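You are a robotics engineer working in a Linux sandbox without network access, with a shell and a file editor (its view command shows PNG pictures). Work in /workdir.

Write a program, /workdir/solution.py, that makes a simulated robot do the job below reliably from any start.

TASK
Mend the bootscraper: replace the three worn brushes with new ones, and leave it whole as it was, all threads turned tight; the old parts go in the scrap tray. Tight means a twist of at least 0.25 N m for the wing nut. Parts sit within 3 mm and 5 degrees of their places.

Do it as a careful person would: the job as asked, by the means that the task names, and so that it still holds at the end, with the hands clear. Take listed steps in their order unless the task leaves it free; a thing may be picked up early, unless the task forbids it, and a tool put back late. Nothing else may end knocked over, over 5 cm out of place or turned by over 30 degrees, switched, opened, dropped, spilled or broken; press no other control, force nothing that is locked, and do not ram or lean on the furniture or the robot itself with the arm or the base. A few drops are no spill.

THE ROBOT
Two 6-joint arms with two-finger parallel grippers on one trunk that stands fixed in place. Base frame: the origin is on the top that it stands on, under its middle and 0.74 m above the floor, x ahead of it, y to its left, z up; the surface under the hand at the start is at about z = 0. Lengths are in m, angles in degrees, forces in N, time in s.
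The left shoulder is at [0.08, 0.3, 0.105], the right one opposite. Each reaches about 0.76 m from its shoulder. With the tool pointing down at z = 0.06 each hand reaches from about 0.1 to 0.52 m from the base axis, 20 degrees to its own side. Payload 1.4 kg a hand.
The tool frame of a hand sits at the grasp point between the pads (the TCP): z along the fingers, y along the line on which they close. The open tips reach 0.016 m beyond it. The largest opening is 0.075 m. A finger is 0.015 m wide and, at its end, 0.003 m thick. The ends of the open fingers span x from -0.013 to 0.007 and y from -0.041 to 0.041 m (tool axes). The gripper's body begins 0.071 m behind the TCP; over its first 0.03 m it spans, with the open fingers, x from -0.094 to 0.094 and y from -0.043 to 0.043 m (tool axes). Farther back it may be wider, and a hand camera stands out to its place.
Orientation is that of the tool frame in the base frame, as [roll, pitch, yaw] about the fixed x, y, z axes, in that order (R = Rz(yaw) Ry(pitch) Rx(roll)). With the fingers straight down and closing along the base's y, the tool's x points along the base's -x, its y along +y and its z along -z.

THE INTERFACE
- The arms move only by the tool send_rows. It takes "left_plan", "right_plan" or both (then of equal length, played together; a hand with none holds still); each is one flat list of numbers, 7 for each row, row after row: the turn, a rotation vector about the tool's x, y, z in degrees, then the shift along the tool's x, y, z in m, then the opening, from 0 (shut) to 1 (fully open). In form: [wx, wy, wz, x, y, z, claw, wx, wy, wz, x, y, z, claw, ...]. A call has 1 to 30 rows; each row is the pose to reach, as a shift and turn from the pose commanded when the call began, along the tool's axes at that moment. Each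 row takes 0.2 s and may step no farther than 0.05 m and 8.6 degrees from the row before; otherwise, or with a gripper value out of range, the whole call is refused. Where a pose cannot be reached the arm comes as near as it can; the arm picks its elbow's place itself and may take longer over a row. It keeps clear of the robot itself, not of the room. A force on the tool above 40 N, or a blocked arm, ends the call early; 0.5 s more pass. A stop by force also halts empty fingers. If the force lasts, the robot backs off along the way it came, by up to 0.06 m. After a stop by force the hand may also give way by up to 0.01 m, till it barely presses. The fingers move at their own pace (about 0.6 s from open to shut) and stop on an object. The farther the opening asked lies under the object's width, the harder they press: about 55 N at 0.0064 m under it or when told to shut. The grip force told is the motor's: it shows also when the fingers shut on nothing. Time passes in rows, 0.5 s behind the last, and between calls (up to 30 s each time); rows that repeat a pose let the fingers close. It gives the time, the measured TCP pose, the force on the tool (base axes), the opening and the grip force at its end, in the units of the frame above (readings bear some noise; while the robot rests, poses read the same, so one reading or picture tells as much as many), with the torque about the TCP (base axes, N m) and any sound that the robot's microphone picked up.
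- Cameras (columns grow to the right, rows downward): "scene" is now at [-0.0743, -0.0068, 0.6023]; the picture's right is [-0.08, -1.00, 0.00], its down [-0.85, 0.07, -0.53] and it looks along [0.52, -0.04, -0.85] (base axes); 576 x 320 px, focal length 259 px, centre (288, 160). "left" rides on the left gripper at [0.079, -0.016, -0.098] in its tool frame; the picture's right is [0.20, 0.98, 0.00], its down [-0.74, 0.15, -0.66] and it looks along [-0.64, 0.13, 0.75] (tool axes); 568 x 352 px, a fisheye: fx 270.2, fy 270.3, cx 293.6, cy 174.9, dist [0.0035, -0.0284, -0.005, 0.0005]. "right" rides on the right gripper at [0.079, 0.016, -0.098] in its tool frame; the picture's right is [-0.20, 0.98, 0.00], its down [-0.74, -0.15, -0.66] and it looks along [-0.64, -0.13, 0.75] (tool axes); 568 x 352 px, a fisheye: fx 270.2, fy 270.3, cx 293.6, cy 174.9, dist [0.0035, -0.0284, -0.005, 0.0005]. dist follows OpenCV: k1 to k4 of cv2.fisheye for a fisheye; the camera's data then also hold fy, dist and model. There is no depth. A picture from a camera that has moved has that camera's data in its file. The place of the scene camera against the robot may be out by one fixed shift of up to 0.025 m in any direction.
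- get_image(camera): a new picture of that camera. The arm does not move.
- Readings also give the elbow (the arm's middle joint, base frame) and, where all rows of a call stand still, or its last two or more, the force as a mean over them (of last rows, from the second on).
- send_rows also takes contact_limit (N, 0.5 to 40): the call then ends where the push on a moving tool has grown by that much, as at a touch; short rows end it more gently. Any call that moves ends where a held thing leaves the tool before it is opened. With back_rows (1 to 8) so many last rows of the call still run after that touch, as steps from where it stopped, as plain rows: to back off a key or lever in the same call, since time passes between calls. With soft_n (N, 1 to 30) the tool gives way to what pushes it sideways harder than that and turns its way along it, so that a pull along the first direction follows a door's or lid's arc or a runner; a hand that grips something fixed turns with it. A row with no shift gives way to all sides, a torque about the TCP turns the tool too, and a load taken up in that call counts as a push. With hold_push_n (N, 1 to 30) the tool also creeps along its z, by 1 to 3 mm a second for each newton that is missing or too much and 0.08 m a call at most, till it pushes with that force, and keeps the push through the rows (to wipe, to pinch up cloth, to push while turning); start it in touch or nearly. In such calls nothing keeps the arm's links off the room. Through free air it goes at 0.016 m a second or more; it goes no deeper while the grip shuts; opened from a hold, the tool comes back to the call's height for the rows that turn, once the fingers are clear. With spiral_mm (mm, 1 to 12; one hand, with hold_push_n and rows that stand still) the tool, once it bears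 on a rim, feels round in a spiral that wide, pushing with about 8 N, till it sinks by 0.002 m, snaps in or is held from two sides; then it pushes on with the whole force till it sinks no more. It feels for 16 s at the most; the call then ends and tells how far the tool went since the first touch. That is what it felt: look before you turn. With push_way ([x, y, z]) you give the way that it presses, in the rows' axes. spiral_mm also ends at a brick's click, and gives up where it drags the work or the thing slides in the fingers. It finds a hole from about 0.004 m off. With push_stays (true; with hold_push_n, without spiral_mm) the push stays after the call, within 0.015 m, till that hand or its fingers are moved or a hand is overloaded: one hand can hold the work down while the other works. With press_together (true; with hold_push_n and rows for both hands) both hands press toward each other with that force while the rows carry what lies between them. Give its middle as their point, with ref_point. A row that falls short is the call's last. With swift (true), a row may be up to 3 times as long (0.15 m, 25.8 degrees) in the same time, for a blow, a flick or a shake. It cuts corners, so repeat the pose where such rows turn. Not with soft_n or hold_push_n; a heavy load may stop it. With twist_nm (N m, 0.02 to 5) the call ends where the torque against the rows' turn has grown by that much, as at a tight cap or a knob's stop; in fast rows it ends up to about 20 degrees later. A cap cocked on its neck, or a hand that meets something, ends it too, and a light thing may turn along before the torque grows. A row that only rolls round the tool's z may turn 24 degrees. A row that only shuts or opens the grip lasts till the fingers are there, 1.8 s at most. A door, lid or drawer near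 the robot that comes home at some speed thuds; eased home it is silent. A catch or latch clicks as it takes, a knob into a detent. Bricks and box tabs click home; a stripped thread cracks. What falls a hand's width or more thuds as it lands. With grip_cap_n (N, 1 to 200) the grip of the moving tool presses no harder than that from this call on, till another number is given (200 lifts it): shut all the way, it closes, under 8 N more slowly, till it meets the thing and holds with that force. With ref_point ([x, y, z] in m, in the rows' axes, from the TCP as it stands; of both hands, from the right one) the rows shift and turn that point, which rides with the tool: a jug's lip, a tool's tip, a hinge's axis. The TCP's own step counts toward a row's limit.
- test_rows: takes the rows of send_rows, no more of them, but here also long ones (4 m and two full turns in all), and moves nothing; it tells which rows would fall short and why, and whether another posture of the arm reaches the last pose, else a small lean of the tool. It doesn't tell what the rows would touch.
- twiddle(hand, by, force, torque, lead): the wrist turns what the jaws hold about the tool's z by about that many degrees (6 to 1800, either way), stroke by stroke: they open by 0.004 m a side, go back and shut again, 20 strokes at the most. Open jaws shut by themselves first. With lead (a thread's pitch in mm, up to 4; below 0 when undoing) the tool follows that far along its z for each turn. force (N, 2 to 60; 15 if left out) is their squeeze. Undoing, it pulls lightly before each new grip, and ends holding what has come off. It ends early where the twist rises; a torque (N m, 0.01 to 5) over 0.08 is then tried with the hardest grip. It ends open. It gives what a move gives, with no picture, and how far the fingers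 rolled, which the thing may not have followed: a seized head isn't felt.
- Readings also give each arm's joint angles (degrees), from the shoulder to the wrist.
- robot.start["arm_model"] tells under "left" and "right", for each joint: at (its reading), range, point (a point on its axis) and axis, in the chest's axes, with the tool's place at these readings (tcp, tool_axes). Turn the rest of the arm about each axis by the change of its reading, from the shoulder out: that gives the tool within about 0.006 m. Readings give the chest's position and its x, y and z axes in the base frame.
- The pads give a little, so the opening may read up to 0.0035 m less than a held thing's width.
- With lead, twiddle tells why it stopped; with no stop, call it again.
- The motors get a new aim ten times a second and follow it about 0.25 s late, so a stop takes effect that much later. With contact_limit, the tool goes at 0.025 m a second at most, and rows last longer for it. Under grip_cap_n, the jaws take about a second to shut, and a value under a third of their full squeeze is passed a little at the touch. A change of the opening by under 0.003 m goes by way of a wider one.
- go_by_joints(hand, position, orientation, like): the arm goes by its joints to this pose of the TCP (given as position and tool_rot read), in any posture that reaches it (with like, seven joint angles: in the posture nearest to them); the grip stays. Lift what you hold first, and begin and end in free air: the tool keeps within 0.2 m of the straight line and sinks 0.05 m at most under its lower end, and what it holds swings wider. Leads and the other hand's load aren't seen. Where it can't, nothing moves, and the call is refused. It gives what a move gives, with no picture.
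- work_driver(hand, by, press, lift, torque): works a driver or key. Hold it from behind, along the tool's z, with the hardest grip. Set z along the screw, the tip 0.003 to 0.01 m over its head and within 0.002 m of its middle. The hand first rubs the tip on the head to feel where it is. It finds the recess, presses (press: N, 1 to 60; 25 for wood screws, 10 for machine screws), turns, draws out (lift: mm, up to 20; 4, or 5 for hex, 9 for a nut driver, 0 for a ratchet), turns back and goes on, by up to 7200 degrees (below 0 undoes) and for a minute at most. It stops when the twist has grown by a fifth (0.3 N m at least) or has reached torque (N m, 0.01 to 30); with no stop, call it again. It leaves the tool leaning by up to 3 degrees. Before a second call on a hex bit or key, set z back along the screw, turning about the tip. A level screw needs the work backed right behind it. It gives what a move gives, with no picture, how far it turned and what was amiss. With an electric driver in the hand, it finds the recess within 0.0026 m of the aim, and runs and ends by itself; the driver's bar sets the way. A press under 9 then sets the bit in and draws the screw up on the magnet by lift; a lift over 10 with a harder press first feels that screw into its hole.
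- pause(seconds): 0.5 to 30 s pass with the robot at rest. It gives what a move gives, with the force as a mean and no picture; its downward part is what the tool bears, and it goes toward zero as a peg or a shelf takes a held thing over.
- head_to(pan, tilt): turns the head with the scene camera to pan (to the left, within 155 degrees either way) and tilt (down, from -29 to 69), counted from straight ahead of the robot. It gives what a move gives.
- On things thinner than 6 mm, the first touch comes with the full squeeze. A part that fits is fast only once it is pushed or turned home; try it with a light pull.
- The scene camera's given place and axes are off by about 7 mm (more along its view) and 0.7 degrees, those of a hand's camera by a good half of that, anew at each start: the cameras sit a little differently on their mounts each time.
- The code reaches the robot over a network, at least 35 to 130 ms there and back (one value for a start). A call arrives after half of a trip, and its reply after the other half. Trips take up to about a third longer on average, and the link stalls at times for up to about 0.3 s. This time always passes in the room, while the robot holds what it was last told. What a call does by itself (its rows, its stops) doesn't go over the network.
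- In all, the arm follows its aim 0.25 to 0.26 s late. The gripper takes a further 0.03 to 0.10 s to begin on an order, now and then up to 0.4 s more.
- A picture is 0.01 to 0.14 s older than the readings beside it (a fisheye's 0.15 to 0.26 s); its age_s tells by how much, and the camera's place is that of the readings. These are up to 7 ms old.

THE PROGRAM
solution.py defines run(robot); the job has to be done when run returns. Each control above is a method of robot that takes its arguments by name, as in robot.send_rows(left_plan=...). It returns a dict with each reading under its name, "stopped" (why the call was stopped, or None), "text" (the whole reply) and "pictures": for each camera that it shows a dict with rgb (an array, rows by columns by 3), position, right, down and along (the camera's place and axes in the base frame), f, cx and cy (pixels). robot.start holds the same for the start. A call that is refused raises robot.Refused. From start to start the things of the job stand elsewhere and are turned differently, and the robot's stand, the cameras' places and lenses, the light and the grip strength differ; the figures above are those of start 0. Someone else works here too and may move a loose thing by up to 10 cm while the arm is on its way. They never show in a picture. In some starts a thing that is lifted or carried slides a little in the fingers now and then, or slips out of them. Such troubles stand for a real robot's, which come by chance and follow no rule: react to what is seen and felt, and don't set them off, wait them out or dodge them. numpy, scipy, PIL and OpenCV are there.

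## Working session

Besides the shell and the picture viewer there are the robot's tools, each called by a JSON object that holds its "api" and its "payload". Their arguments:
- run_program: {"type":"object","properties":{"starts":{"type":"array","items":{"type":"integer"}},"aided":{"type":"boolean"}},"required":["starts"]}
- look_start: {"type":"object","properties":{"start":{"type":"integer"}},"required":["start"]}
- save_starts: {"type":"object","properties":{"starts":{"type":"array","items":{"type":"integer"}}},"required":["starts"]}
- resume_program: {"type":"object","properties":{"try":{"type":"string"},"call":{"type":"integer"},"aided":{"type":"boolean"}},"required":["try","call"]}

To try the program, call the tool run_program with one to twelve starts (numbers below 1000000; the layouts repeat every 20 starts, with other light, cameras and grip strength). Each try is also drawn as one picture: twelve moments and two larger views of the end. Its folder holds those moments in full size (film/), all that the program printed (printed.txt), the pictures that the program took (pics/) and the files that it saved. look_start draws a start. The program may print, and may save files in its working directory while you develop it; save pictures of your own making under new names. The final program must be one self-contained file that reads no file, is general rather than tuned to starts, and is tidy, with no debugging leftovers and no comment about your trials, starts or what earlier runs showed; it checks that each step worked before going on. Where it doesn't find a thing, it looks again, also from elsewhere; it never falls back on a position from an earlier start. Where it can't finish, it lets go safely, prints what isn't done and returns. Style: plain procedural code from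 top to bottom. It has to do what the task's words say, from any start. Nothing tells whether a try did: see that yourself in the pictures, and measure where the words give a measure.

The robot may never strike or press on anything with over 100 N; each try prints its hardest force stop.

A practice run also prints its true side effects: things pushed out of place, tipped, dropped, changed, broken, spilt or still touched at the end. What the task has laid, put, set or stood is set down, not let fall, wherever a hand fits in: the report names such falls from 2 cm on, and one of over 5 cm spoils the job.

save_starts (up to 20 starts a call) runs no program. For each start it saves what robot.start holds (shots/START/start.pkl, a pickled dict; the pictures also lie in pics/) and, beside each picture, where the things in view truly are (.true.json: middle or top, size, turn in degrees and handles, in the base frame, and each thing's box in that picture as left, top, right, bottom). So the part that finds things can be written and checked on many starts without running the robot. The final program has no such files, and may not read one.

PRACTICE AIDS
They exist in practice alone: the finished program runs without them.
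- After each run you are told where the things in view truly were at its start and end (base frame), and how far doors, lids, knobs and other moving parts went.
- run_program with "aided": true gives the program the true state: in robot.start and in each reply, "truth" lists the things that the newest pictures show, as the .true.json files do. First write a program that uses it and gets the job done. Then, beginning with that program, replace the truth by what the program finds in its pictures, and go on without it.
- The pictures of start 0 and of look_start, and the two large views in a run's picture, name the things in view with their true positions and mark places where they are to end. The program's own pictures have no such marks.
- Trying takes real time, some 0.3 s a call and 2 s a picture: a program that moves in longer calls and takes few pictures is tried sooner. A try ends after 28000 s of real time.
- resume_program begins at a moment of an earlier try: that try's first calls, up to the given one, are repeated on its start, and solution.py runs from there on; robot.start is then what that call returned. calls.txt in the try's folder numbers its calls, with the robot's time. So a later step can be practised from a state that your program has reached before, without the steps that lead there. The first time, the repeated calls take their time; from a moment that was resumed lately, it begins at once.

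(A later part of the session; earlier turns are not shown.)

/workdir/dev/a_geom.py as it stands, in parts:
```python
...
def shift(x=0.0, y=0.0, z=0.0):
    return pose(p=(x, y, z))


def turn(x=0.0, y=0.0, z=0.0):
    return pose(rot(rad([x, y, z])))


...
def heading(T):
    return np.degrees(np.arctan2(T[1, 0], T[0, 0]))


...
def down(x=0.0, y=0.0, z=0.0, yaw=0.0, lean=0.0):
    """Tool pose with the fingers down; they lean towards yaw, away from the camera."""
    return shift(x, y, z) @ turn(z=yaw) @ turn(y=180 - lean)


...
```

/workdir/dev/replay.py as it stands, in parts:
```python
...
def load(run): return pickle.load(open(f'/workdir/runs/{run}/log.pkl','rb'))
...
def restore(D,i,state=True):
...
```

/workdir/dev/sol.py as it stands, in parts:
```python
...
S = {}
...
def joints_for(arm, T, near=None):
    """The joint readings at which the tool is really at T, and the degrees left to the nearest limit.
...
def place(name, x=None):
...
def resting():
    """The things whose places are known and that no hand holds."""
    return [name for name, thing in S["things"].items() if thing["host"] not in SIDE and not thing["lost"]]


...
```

```bash
cd /workdir/dev; awk '/STEP 11 /{f=1} /STEP 12 /{exit} f' ../runs/020_start103/log.txt | grep -E "^t[0-9]|PHOTO|GRIP|TROUBLE|TRUE|travel" | sed 's/lag \[[^]]*\]//; s/  */ /g' | cut -c1-220 | head -30; ls ../runs/020_start103/film
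```

```text
GRIP new brush 2 left [-0.019 0. 0.02 ] lean 0 5
 travel cost 2.26 top 102 lack 0 rows 15
t591 c365 l [530.8 548.5 96.7] yaw 126.1 z [15.3 -2.1] F [-6.1 -5.4 -2.7] Mz -0.05 gap 75.0 0.2 
PHOTO 48 left
 travel cost 2.09 top 100 lack 0 rows 3
t594 c368 l [503.8 585.9 70.5] yaw 129.2 z [7.2 5.3] F [2.3 1. 1.9] Mz 0.01 gap 75.0 0.2 
PHOTO 49 left
 TRUE new brush 2 [516. 563. 19.] 129.0 0 est-true [-1.1 7. 0. ] 0.1 base [0.385, 0.193] -90.0 est-true [-0.4 3.6]
t597 c371 l [501.3 583.7 18.5] yaw 129.2 z [3.5 3. ] F [-1.4 0.2 3.3] Mz 0.0 gap 75.0 0.0 
t599 c372 l [499.9 582.7 17.2] yaw 129.0 z [3. 2.6] F [-4.6 -4.4 0.3] Mz 0.07 gap 39.5 53.1 {'grip_cap_n': 200} 
 TRUE new brush 2 [515. 561. 19.] 130.0 0 est-true [-3.1 6.6 -0. ] -1.0 base [0.385, 0.193] -90.0 est-true [-0.4 3.6]
t600 c373 l [500.3 582.3 31.9] yaw 129.0 z [2.9 2.6] F [-2.2 0.2 -1.6] Mz 0.02 gap 39.5 53.2 
 TRUE new brush 2 [515. 561. 33.] 130.0 0 est-true [-2.6 6.2 0.7] -1.0 base [0.385, 0.193] -90.0 est-true [-0.4 3.6]
 travel cost 7.11 top 139 lack 0 rows 32
t608 c375 l [319.8 303.8 85.6] yaw -82.0 z [-0. 0.1] F [5. 0.5 0.3] Mz 0.08 gap 33.3 52.9 
TROUBLE the new brush 2 has shifted in the fingers
 travel cost 4.23 top 117 lack 0 rows 27
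 travel cost 4.21 top 117 lack 0 rows 27
t619 c379 l [ 58.7 599.6 60.3] yaw 90.0 z [-0.4 0. ] F [ 0.7 -2.6 -2.1] Mz -0.02 gap 33.3 52.7 
t620 c380 l [ 58.5 598.3 42.3] yaw 90.1 z [-0.2 0. ] F [-0.8 0.3 12. ] Mz 0.1 gap 33.3 53.0 
 TRUE new brush 2 [ 64. 573. 19.] 90.0 0 est-true [-5.5 5.9 11.9] 0.1
t621 c381 l [ 58.4 598.5 43.4] yaw 90.1 z [-0.2 0.1] F [ 0.8 -0.2 5.7] Mz 0.02 gap 33.3 53.1 
t622 c382 l [ 58.7 598.4 43.2] yaw 90.1 z [-0.1 0. ] F [0.5 0.9 1.1] Mz 0.01 gap 45.1 0.0 {'grip_cap_n': 200} 
t625 c384 l [ 60. 597.1 44.2] yaw 90.2 z [ 0.1 -0.3] F [-0.3 -0.2 -2.2] Mz -0.01 gap 45.1 0.1 
t627 c385 l [ 59.3 598.8 110.2] yaw 90.1 z [-0.2 -0. ] F [-0.8 -0.2 -0.7] Mz -0.03 gap 45.1 0.0 
 travel cost 0.42 top 138 lack 0 rows 8
t630 c387 l [ 28.7 553. 138.7] yaw 40.4 z [4. 3.] F [-0.8 0.3 -2.2] Mz -0.01 gap 75.0 0.1 
PHOTO 50 left
 travel cost 0.47 top 138 lack 0 rows 8
t634 c391 l [ 58.4 540.7 137.3] yaw 90.4 z [-0.1 5. ] F [-0.8 2.7 1. ] Mz -0.03 gap 75.0 0.0 
00_0s.png
01_32s.png
02_69s.png
03_106s.png
04_154s.png
05_214s.png
06_297s.png
07_410s.png
08_572s.png
09_679s.png
10_786s.png
11_880s.png
```

```bash
cd /workdir/dev; cat replay.py; cat c_arm.py; sed -n 1,200p mock.py | head -150
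```

```text
import sys,pickle,cv2,numpy as np,time,zlib
import sol
from sol import *
def load(run): return pickle.load(open(f'/workdir/runs/{run}/log.pkl','rb'))
def modernise():
    for n,t in S['things'].items():
        for k,K in dict(nut=NUT,worn=WORN_BRUSH,new=NEW_BRUSH,side=SIDE_BRUSH,base=BASE,tray=TRAY).items():
            if k in n: t.update(K)
    for a in S['arms'].values(): a.setdefault('snags',[])
    if 'left' in S.get('ends',()): S['ends']={s:dict(arm=None,given=shift(z=.6),ray=np.array([0,S['ends'][n],-.6])) for n,s in SIDE.items()}
def check(run,k):
    D=load(run); S.update(pickle.loads(zlib.decompress([c for c in D['checks'] if c[0]==k][0][2]))); modernise(); return D
def restore(D,i,state=True):
    e=D['pics'][i]; pic=classify(dict(e['pic'],rgb=cv2.imdecode(e['png'],1)))
    pic['hidden']=np.unpackbits(e['hidden'])[:pic['hidden'].size].reshape(pic['hidden'].shape)>0
    if state: S.update(pickle.loads(zlib.decompress(e['S'])))
    for n,t in S['things'].items():
        for k,K in dict(nut=NUT,worn=WORN_BRUSH,new=NEW_BRUSH,side=SIDE_BRUSH,base=BASE,tray=TRAY).items():
            if k in n: t.update(K)
        t.setdefault("askew",False); t.setdefault("alarms",0)
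    modernise()
    pic['arm']=S['arms'][e['arm']] if e['arm'] else None
    return pic
import json,glob
class R: pass
def shot(s):
    R.start=pickle.load(open(f'/workdir/shots/{s}/start.pkl','rb')); sol._begin(R); T={}
    for f in glob.glob(f'/workdir/shots/{s}/pics/*.true.json'):
        for t in json.load(open(f))['things']:
            if 'centre' in t: T[(t['name'],tuple(t['centre']))]=t
    return list(T.values())
np.set_printoptions(precision=3,linewidth=200,suppress=True)

# ---------------------------------------------------------------- the arms

SIDE = {"left": 1, "right": -1}
JOINTS = [0, 1, 3, 4, 5, 6]
OPEN = 0.075
BACKLASH = np.array([0.14, 0, 0, 0.03, 0.07, 0.04])          # degrees by which each joint trails its motor
FRICTION = np.array([0.24, 0.55, 0.58, 0.43, 0.38, 0.37])    # degrees by which each motor trails its aim
DRAG = np.array([0, 1.6, 0.7, 0.7, 0, 0])                    # further degrees for each m of reach over 0.2
STIFFNESS = rad([80, 80, 80, 10, 10, 10])                    # N m per degree between aim and motor
GIVE = np.array([0, 0, 0, 0.47, 0.47, 0])                    # degrees per N m between motor and joint


def forward(arm, q):
    """Tool pose and Jacobian at joint angles q."""
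    T, lines = arm["chest"], []
    for axis, point, angle in zip(arm["axes"], arm["points"], rad(q - arm["at"])):
        lines.append((T[:3, :3] @ axis, apply(T, point)))
        R = rot(axis * angle)
        T = T @ pose(R, point - R @ point)
    T = T @ arm["tool"]
    return T, np.array([[*(cross_matrix(a) @ (T[:3, 3] - p)), *a] for a, p in lines]).T


def inverse(arm, T, q=None):
    """Joint angles for a tool pose (near q, if given), and whether they reach it."""
    if q is None:
        out = bearing(arm, T)
        q = np.array([out * arm["axes"][0][2], 25, 76, 79, 90, wrap(heading(T @ turn(y=180)) - out) * arm["axes"][5][2]])
    for _ in range(30):
        now, J = forward(arm, q)
        miss = np.r_[T[:3, 3] - now[:3, 3], rotvec(T[:3, :3] @ now[:3, :3].T)]
        if np.abs(miss).max() < 2e-5:
            return q, True
        step = np.linalg.solve(J.T @ J + 1e-5 * np.eye(6), J.T @ miss)
        q = q + np.degrees(step * min(1, 0.4 / np.abs(step).max()))
    return q, False


def bearing(arm, T):
    """The direction from the shoulder to T, in degrees."""
    x, y = T[:2, 3] - arm["points"][0][:2]
    return np.degrees(np.arctan2(y, x))


def reach(arm, T):
    """The level distance from the shoulder to T."""
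    return norm(T[:2, 3] - arm["points"][0][:2])


def sag(arm, q):
    """The degrees by which the hand's weight bends the wrist beyond its motors."""
    T, J = forward(arm, q)
    weight = np.array([0, 0, -9.0])
    return GIVE * (J.T @ np.r_[weight, np.cross(-0.1 * T[:3, 2], weight)])


def new_arm(start, name):
    model = start["arm_model"][name]
    arm = {key: np.array(model[source], float)[JOINTS]
           for key, source in (("axes", "axis"), ("points", "point"), ("at", "at"), ("range", "range"))}
    arm["axes"] /= norm(arm["axes"], axis=1)[:, None]
    u, _, vt = np.linalg.svd(np.array(model["tool_axes"]).T)
    arm.update(name=name, side=SIDE[name], tool=pose(u @ vt, model["tcp"]), chest=shift(*start["chest position"]))
    arm.update(motors=arm["at"], slack=np.zeros(6))
    take_readings(arm, start)
    arm.update(aim=arm["motors"], sent=arm["read"], opening=arm["gap"], jolted=False)
    return arm


def take_readings(arm, reply):
    name = arm["name"]
    arm["told"] = [[float(v) for v in reply[name + key]] for key in ("_position", "_tool_rot", "_joint angles")]
    arm["read"] = pose_from(*arm["told"][:2])
    motors = inverse(arm, arm["read"], np.array(arm["told"][2])[JOINTS])[0]
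    arm.update(motors=motors, slack=np.clip(arm["slack"] + arm["motors"] - motors, -BACKLASH, BACKLASH))
    arm["q"] = motors + arm["slack"] + sag(arm, motors)
    arm["gap"] = reply[name + "_finger_gap"]
    arm["squeeze"] = reply[name + "_gripper_force"]
    arm["force"] = np.array(reply[name + "_ft_force"])
    arm["moment"] = np.array(reply[name + "_moment"])

"""Kinematic dry run of the planning on the saved layouts: mock.py seed start..."""
from replay import *
import sol
from scipy.spatial.transform import Rotation as Rot
class Mock:
    class Refused(Exception): pass
    def __init__(s,start): s.start=start; s.t=0; s.q={}; s.cmd={}; s.gap={}; s.tw=0; s.leaf=9; s.h={}
    def reply(s,stopped=None,**k):
        r=dict(stopped=stopped,time_s=s.t,**k)
        for n,a in S['arms'].items():
            q=s.q.get(n,a["motors"]); T=forward(a,q)[0]; g=s.gap.get(n,.075)
            r.update({n+'_position':T[:3,3],n+'_tool_rot':Rot.from_matrix(T[:3,:3]).as_euler('xyz',degrees=True),n+'_joint angles':np.insert(q,2,0),n+'_finger_gap':g,n+'_gripper_force':50*(a['opening']==0),n+'_ft_force':[0,0,0],n+'_moment':[0,0,.6]})
        return r
    def test_rows(s,**k): return dict(text='every row is in reach')
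    def go_by_joints(s,**k): raise s.Refused()
    def pause(s,**k): s.t+=.5; return s.reply()
    def head_to(s,**k): s.t+=1; return s.reply()
    def send_rows(s,left_plan=None,right_plan=None,swift=False,**o):
        n='left' if left_plan else 'right'; a=S['arms'][n]; rows=np.array(left_plan or right_plan).reshape(-1,7); assert len(rows)<=30
        C=s.cmd.get(n,a['read']); q=s.q.get(n,a["motors"]); last=C; aim=q; k=3 if swift else 1
        for r in rows:
            T=C@nudge(np.r_[r[3:6],rad(r[:3])]); d,g=apart(last,T); assert d<=.05*k and g<=8.6*k,(d,g); last=T
            aim,m=inverse(a,T,aim); assert m and min(*(aim-a['range'][:,0]),*(a['range'][:,1]-aim))>0,('limit',aim); s.q2=min(getattr(s,'q2',99),aim[2]); tgt=aim-strain(a,aim)-sag(a,aim); fr=FRICTION+DRAG*(reach(a,T)-.2); q=tgt-np.clip(tgt-q,-fr,fr); s.t+=.2
            pts=hand_points(s.gap.get(n,.075))
            if a['load']: pts=np.r_[pts,apply(a['load']['seat'],cloud(a['load']['boxes']))]
            E=a['chest']
            for ax,p,an in zip(a['axes'][:2],a['points'][:2],rad(q-a['at'])): E=E@pose(rot(ax*an),p-rot(ax*an)@p)
            s.elbow=min(getattr(s,'elbow',9),wrist_room(a,[tool(a,q=q)])[0])
            P=apply(tool(a,q=q),pts); L=s.L; x0=L['centre'][0]-L['size'][1]/2
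            lf=np.max([(x0+.73*P[:,2]-P[:,0])*.81,np.abs(P[:,1]-L['centre'][1])-.21,P[:,2]-.265],0).min(); s.leaf=min(s.leaf,lf)
            cl=clearance([tool(a,q=q)],pts)[0] if sys._getframe(4).f_code.co_name=='travel' else 1
            if cl<.006: log('CLOSE',round(1000*cl),(1000*tool(a,q=q)[:3,3]).round())
            if a['load'] and sys._getframe(4).f_code.co_name=='travel': s.h.setdefault(a['load']['kind'],[]).append(P[:,2].min())
            if lf<.02: log("LEAF",round(1000*lf),(1000*tool(a,q=q)[:3,3]).round())
        s.cmd[n]=last; s.q[n]=q; s.t+=.5; op=rows[-1,6]*.075
        if op==0:
            if a['load']: op=a['load']['width']
            else: op=min((t for t in S['things'].values() if 'width' in t),key=lambda t:norm(apply(place(t['name']),(0,t['middle'],t['height']))-tool(a,q=q)[:3,3]))['width']
        s.t+=abs(op-s.gap.get(n,.075))*6; s.gap[n]=op
        if 'twist_nm' in o:
            s.tw+=1
            if s.tw%13==0: s.cmd[n]=forward(a,q)[0]; return s.reply('twist')
        return s.reply()
def dry(st,seed,verbose=False):
    T=shot(st); m=Mock(R.start); m.L=[t for t in T if t['name']=='leaflet'][0]; rng=np.random.default_rng(seed*100+st)
    DBG.update(lines=[],moves=[],checks=[],step=0,calls=0,depth=0)
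    def survey():
        by=[t for t in T if t['name']=='bootscraper base'][0]['centre'][1]; S['ends']={s:dict(arm=None,given=shift(z=.6),ray=np.array([0,by+s*.59,-.6])) for s in (1,-1)}
        for a in S['arms'].values():
            S['x'][a['index'][:6]]=np.clip(rng.normal(size=6),-2,2)*ARM_SD[:6]*(seed>0); go(a,shift(z=.05)@tool(a)); travel(a,down(.22,.3*a['side'],.16)); go(a,down(.2,.3*a['side'],.11,0,-15)); go_home(a)
        k=0
        for t in T:
            P=shift(*t['centre'][:2])@turn(z=t['yaw'])
            if t['name']=='bootscraper base': enter('base',BASE); put('base',P@turn(z=90),.001,1)
            if t['name']=='scrap tray': enter('tray',TRAY); put('tray',P@turn(z=wrap(t['yaw'],90)-t['yaw']),.001,1)
            if t['name'].startswith('green'): k+=1; enter('new brush %d'%k,NEW_BRUSH); put('new brush %d'%k,P,.001,1)
        for k,seat in enumerate(SOLE_SEATS): enter('worn brush %d'%(k+1),WORN_BRUSH,'base',seat)
        for side in SIDE: enter(side+' side brush',SIDE_BRUSH,'base',SIDE_SEATS[side]); enter(side+' wing nut',NUT,'base',NUT_SEATS[side])
        find(nearer_arm(place("tray")), "tray", shift(*place("tray")[:3, 3]) @ down(0, 0, 0.03))
    sol.survey=survey; sol.photo=lambda a:None; sol.see=lambda *a:1.; sol.respot=lambda *a:True; sol.check_place=lambda *a:None; sol.check_seat=lambda *a:None; sol.watch_neighbours=lambda *a:None; sol.dump=lambda:None; sol.check_load=lambda a:None
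    t0=time.time(); sol.run(m); L=DBG['lines']
    sp=[-float(l.split()[6]) for l in L if l.startswith(' travel')]
    print('start',st,'t %.0f cpu %.0f'%(m.t,time.time()-t0),'leaf %.0f elbow %.0f q2 %.0f'%(1000*m.leaf,1000*m.elbow,m.q2),'lack',sorted(sp)[:3],'close',sorted(int(l.split()[1]) for l in L if l.startswith('CLOSE'))[:3],'|',' '.join(l.split()[1][0]+l.split()[2][0]+':'+l.split()[4][0]+l.split()[-2]+('/'+l.split()[-1] if l.split()[-1]!='0' else '') for l in L if l.startswith('GRIP')),' '.join('%s%s(%d,%d)%s'%(l.split()[1][0],l.split()[2][0],*[float(v)/10 for v in l.split('[')[1].split(']')[0].split()],'' if l.endswith('0.02') else '!') for l in L if l.startswith('  PARK')),[l for l in L if l.startswith(('TROUBLE','NOT'))][:3],flush=True)
    open('/tmp/mock_%d.txt'%st,'w').write('\n'.join(L))
    return draw(st,m.L)
def draw(st,L):
    im=np.full((320,620,3),235,np.uint8); px=lambda P:np.round(np.c_[320-400*P[:,1],300-400*P[:,0]]).astype(np.int32)
    def poly(T,b,c): cv2.polylines(im,[px(apply(T,[(b[0][0],b[0][1],0),(b[1][0],b[0][1],0),(b[1][0],b[1][1],0),(b[0][0],b[1][1],0)]))],True,c,1)
    for b in ROBOT+[box((0,.7),(table_end(1),table_end(-1)),(0,0),0)]: poly(np.eye(4),b,(0,0,0))
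    poly(shift(*L['centre'][:2]),box((-.096,.096),(-.21,.21),(0,0),0),(150,150,150))
    for c in DBG['checks']+[(0,0,zlib.compress(state()))]:
        S.update(pickle.loads(zlib.decompress(c[2])))
        for n in hosted(None):
            for b in S['things'][n]['boxes'][:2]: poly(place(n),b,{'n':(0,160,0),'b':(200,0,0),'t':(0,0,200),'w':(0,100,160)}.get(n[0],(160,0,160)))
    for e,f in zip(DBG['moves'],DBG['moves'][1:]):
        if e['load'] and not f['load'] and e['tool'][2,3]<.022: cv2.circle(im,tuple(px(e['tool'][None,:3,3])[0]),3,(0,120,255),-1)
    cv2.putText(im,str(st),(4,16),0,.6,(0,0,0),2); return im
if __name__=='__main__':
    ims=[dry(int(st),int(sys.argv[1])) for st in sys.argv[2:]]
    while len(ims)%3: ims.append(ims[0]*0)
    cv2.imwrite('/workdir/pics/m.png',np.vstack([np.hstack(ims[i:i+3]) for i in range(0,len(ims),3)]))
```

```bash
cd /workdir/dev; cat > /tmp/t_near.py <<'E'
from replay import *
D=load('020_start103'); restore(D,len(D['pics'])-1)
a=S['arms']['left']; print(a['range'], S['x'][a['index'][:6]])
sh=a['points'][0]; print(sh)
# ease by reach and radial lean (positive: fingers point toward shoulder)
for z in (0.02,0.05,0.08):
  print('z',z)
  for r in (0.08,0.10,0.12,0.13,0.14,0.15,0.16,0.18):
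    row=[]
    for lean in (-30,-20,-10,0,10,20,30,40):
        T=shift(sh[0]+r,sh[1],z)@turn(y=lean)@down()
        q,m=joints_for(a,T); lim=np.minimum(q-a['range'][:,0],a['range'][:,1]-q)
        row.append('%5.1f(%d)'%(m,lim.argmin()))
    print(r,' '.join(row), (turn(y=10)@down())[:3,2].round(2))
print(place('left wing nut')[:3,3], heading(place('left wing nut')))
for n in resting(): print(n,(1000*place(n)[:3,3]).round())
E
PYTHONPATH=.:$PYTHONPATH python3 /tmp/t_near.py; grep -n "TEST" ../runs/020_start103/log.txt | tail -12 | cut -c1-330; grep -n "def down" -A6 a_geom.py
```

```text
[[-148.  173.]
 [ -88.  118.]
 [   2.  175.]
 [ -88.   88.]
 [   2.  178.]
 [-118.  118.]] [-0.755  1.279 -0.175  2.531 -2.12   6.139]
[ 0.06   0.3   -0.041]
z 0.02
0.08   8.9(1)  16.9(2)  19.6(2)  20.4(2)  19.7(2)  19.1(3)  18.4(3)  17.7(3) [-0.17  0.   -0.98]
0.1  14.5(2)  17.5(2)  20.6(2)  19.9(2)  19.2(3)  18.4(3)  17.6(3)  16.9(3) [-0.17  0.   -0.98]
0.12  14.4(2)  18.6(2)  20.3(2)  19.4(2)  18.6(3)  17.7(3)  16.8(3)  16.0(3) [-0.17  0.   -0.98]
0.13  14.6(2)  19.4(2)  20.1(2)  19.2(2)  18.2(3)  17.3(3)  16.4(3)  15.6(3) [-0.17  0.   -0.98]
0.14  15.0(2)  20.3(2)  19.8(2)  18.9(2)  17.9(3)  16.9(3)  16.0(3)  15.1(3) [-0.17  0.   -0.98]
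0.15  15.5(2)  20.6(2)  19.6(2)  18.6(2)  17.6(3)  16.6(3)  15.6(3)  14.6(3) [-0.17  0.   -0.98]
0.16  16.2(2)  20.4(2)  19.4(2)  18.3(2)  17.2(3)  16.2(3)  15.2(3)  13.6(3) [-0.17  0.   -0.98]
0.18  17.9(2)  20.0(2)  18.8(2)  17.6(3)  16.5(3)  15.4(3)  14.3(3)  11.3(3) [-0.17  0.   -0.98]
z 0.05
0.08  13.2(1)  19.1(3)  19.8(3)  19.3(3)  18.8(3)  17.4(3)  15.3(3)  12.8(3) [-0.17  0.   -0.98]
0.1  18.7(1)  20.1(2)  19.5(3)  18.9(3)  18.3(3)  17.6(3)  15.3(3)  11.9(3) [-0.17  0.   -0.98]
0.12  20.6(2)  19.9(2)  19.2(3)  18.5(3)  17.7(3)  17.0(3)  14.8(3)  10.6(3) [-0.17  0.   -0.98]
0.13  20.6(2)  19.8(2)  19.0(3)  18.2(3)  17.4(3)  16.6(3)  14.5(3)   9.9(3) [-0.17  0.   -0.98]
0.14  20.5(2)  19.7(2)  18.8(3)  17.9(3)  17.1(3)  16.3(3)  14.1(3)   9.1(3) [-0.17  0.   -0.98]
0.15  20.4(2)  19.5(2)  18.6(3)  17.7(3)  16.8(3)  15.9(3)  13.6(3)   8.3(3) [-0.17  0.   -0.98]
0.16  20.3(2)  19.4(2)  18.4(3)  17.4(3)  16.4(3)  15.5(3)  13.0(3)   7.4(3) [-0.17  0.   -0.98]
0.18  20.1(2)  19.0(2)  17.9(3)  16.8(3)  15.7(3)  14.7(3)  11.7(3)   5.4(3) [-0.17  0.   -0.98]
z 0.08
0.08  14.0(3)  14.5(3)  14.0(3)  12.9(3)  11.3(3)   9.5(3)   7.4(3)   5.2(3) [-0.17  0.   -0.98]
0.1  19.4(3)  18.9(3)  18.0(3)  15.9(3)  13.4(3)  10.6(3)   7.7(3)   4.6(3) [-0.17  0.   -0.98]
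0.12  19.4(3)  18.7(3)  18.1(3)  17.4(3)  15.0(3)  11.3(3)   7.5(3)   3.7(3) [-0.17  0.   -0.98]
0.13  19.4(3)  18.6(3)  17.9(3)  17.2(3)  15.7(3)  11.6(3)   7.3(3)   3.1(3) [-0.17  0.   -0.98]
0.14  19.3(2)  18.5(3)  17.7(3)  16.9(3)  16.2(3)  11.7(3)   7.0(3)   2.5(3) [-0.17  0.   -0.98]
0.15  19.3(2)  18.4(3)  17.5(3)  16.7(3)  15.9(3)  11.7(3)   6.7(3)   1.8(3) [-0.17  0.   -0.98]
0.16  19.2(2)  18.2(3)  17.3(3)  16.4(3)  15.5(3)  11.6(3)   6.2(3)   1.0(3) [-0.17  0.   -0.98]
0.18  19.0(2)  17.9(3)  16.8(3)  15.8(3)  14.9(3)  11.2(3)   5.1(3)  -0.8(3) [-0.17  0.   -0.98]
[0.192 0.37  0.   ] -152.9650943323399
base [383. 197.   0.]
tray [ 393. -106.    0.]
new brush 1 [383. 197.   8.]
new brush 2 [321. 198.   8.]
new brush 3 [445. 197.   8.]
worn brush 1 [ 393. -168.    4.]
worn brush 2 [ 393. -106.    4.]
worn brush 3 [393. -44.   4.]
left side brush [384. 299.  22.]
right side brush [236. 496.   0.]
right wing nut [194. 185.   0.]
1113:  TEST [238. 407.  96.] every row is in reach
1119:  TEST [239. 399.  96.] every row is in reach
1125:  TEST [246. 393.  95.] every row is in reach
1132:  TEST [195. 370.  99.] every row is in reach
1138:  TEST [195. 372.  96.] every row is in reach
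1144:  TEST [193. 373.  79.] every row is in reach
1157:  TEST [195. 368.  99.] every row is in reach
1163:  TEST [195. 371.  96.] every row is in reach
1169:  TEST [193. 372.  71.] every row is in reach
1181:  TEST [195. 369.  99.] every row is in reach
1187:  TEST [195. 371.  96.] every row is in reach
1193:  TEST [193. 373.  71.] every row is in reach
81:def down(x=0.0, y=0.0, z=0.0, yaw=0.0, lean=0.0):
82-    """Tool pose with the fingers down; they lean towards yaw, away from the camera."""
83-    return shift(x, y, z) @ turn(z=yaw) @ turn(y=180 - lean)
84-
85-
86-def blend(A, B, t):
87-    return pose(A[:3, :3] @ rot(t * rotvec(A[:3, :3].T @ B[:3, :3])), A[:3, 3] + t * (B[:3, 3] - A[:3, 3]))
```

```bash
cd /workdir/dev; cat t_nutput2.py; python3 t_nutput2.py 020 2>&1 | cut -c1-220 | head -60; grep -n "HUB_TOP" b_vision.py | head -3; cat mkres.py
```

```text
import re,glob,sys,numpy as np
np.set_printoptions(precision=1,suppress=True)
for r in sorted(glob.glob('../runs/019*')+glob.glob('../runs/02*'))[int(sys.argv[1]):]:
    L=open(r+'/log.txt').read().split('\n')
    for k,l in enumerate(L):
        if l.startswith('STEP') and 'put_on_nut' in l:
            j=next((j for j in range(k,len(L)) if L[j].startswith('  sunk')),None)
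            if j is None: continue
            m=next(m for m in range(j,len(L)) if L[m].startswith('  short'))
            ts=[x for x in L[k:j] if 'TRUE' in x and 'nut' in x]; mv=[x for x in L[k:j] if re.match(r't\d',x)][-2]
            if not ts: continue
            f=lambda x:[np.array(v.split(),float) for v in re.findall(r'est-true \[([^\]]*)\]',x)]
            e=f(ts[-1]); e=e[0]-np.r_[e[1],0] if len(e)>1 else e[0]
            yaw=float(re.search(r'yaw (\S+)',mv).group(1)); c,s=np.cos(np.radians(yaw)),np.sin(np.radians(yaw))
            su=[float(x.split()[1]) for x in L[j:m] if x.startswith('  sunk')]; sh=float(L[m].split()[1])
            print(r[-3:],l.split()[5][2]+mv.split()[2],np.array([c*e[0]+s*e[1],-s*e[0]+c*e[1],e[2]]),len(su),np.array(su[:2]+su[2:][-1:]),'end %.1f'%(5-sh),'under rim %.1f'%(5-sh-np.median(su[:-1])) if su[1:] else '','z',re.findall(r'(\d+)\.\]',L[m-1])[0])
112 ll [-1.1 -1.  -0.1] 3 [0.5 0.1 5.4] end 5.3 under rim 5.0 z 105
112 rr [-7.9 -0.4  5.1] 5 [-3.5 -4.2  7.8] end 8.5 under rim 12.5 z 97
113 lr [-4.8 -0.7  2.3] 1 [3.6] end 4.3  z 105
113 rr [-3.4 -0.7  1.8] 1 [3.5] end 3.8  z 105
115 lr [-4.3  0.   1.9] 1 [3.3] end 3.6  z 105
115 rr [-4.  -0.   3.7] 4 [-3.2 -3.7  1.1] end 1.4 under rim 4.7 z 106
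119 lr [-3.8 -0.6  2. ] 1 [4.5] end 4.7  z 105
119 rr [-1.5 -1.   1.1] 1 [5.1] end 5.6  z 105
294:HUB_TOP = 0.012
302:    light = overhead(pic, logs[..., 2], xs, ys, z + HUB_TOP)
"""mkres.py out.py 'python code for the job' run:checkid ... -> script that resumes from whichever state matches the robot"""
import sys,pickle,base64
states=[]
for a in sys.argv[3:]:
    run,k=a.split(':'); D=pickle.load(open(f'/workdir/runs/{run}/log.pkl','rb')); c=[c for c in D['checks'] if c[0]==int(k)][0]
    states.append((c[0],c[1],base64.b64encode(c[2]).decode())); print(run,'step',c[0],'call',c[1],c[3])
job=sys.argv[2]
open(sys.argv[1],'w').write('''
MAX_TROUBLES=12
MAX_TIME=9999
STATES=%r
def pick_state(robot):
    def d(s):
        A=pickle.loads(zlib.decompress(base64.b64decode(s[2])))["arms"]
        return sum(norm(A[n]["read"][:3,3]-robot.start[n+"_position"]) for n in A)
    return min(STATES,key=d)
def freshen():
    for a in S["arms"].values(): a.setdefault("snags",[])
    if "left" in S.get("ends",()): S["ends"]={s:dict(arm=None,given=shift(z=.6),ray=np.array([0,S["ends"][n],-.6])) for n,s in SIDE.items()}
    for n,t in S["things"].items():
        for k,K in dict(nut=NUT,worn=WORN_BRUSH,new=NEW_BRUSH,side=SIDE_BRUSH,base=BASE,tray=TRAY).items():
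            if k in n: t.update(K)
        t.setdefault("askew",False); t.setdefault("alarms",0)
'''%(states,)+(('''STEPS=()
def run(robot):
    begin(robot)
    try:
        %s
    except (Trouble,Missing) as e: log("NOT DONE",e)
'''%job) if job else ''))
```

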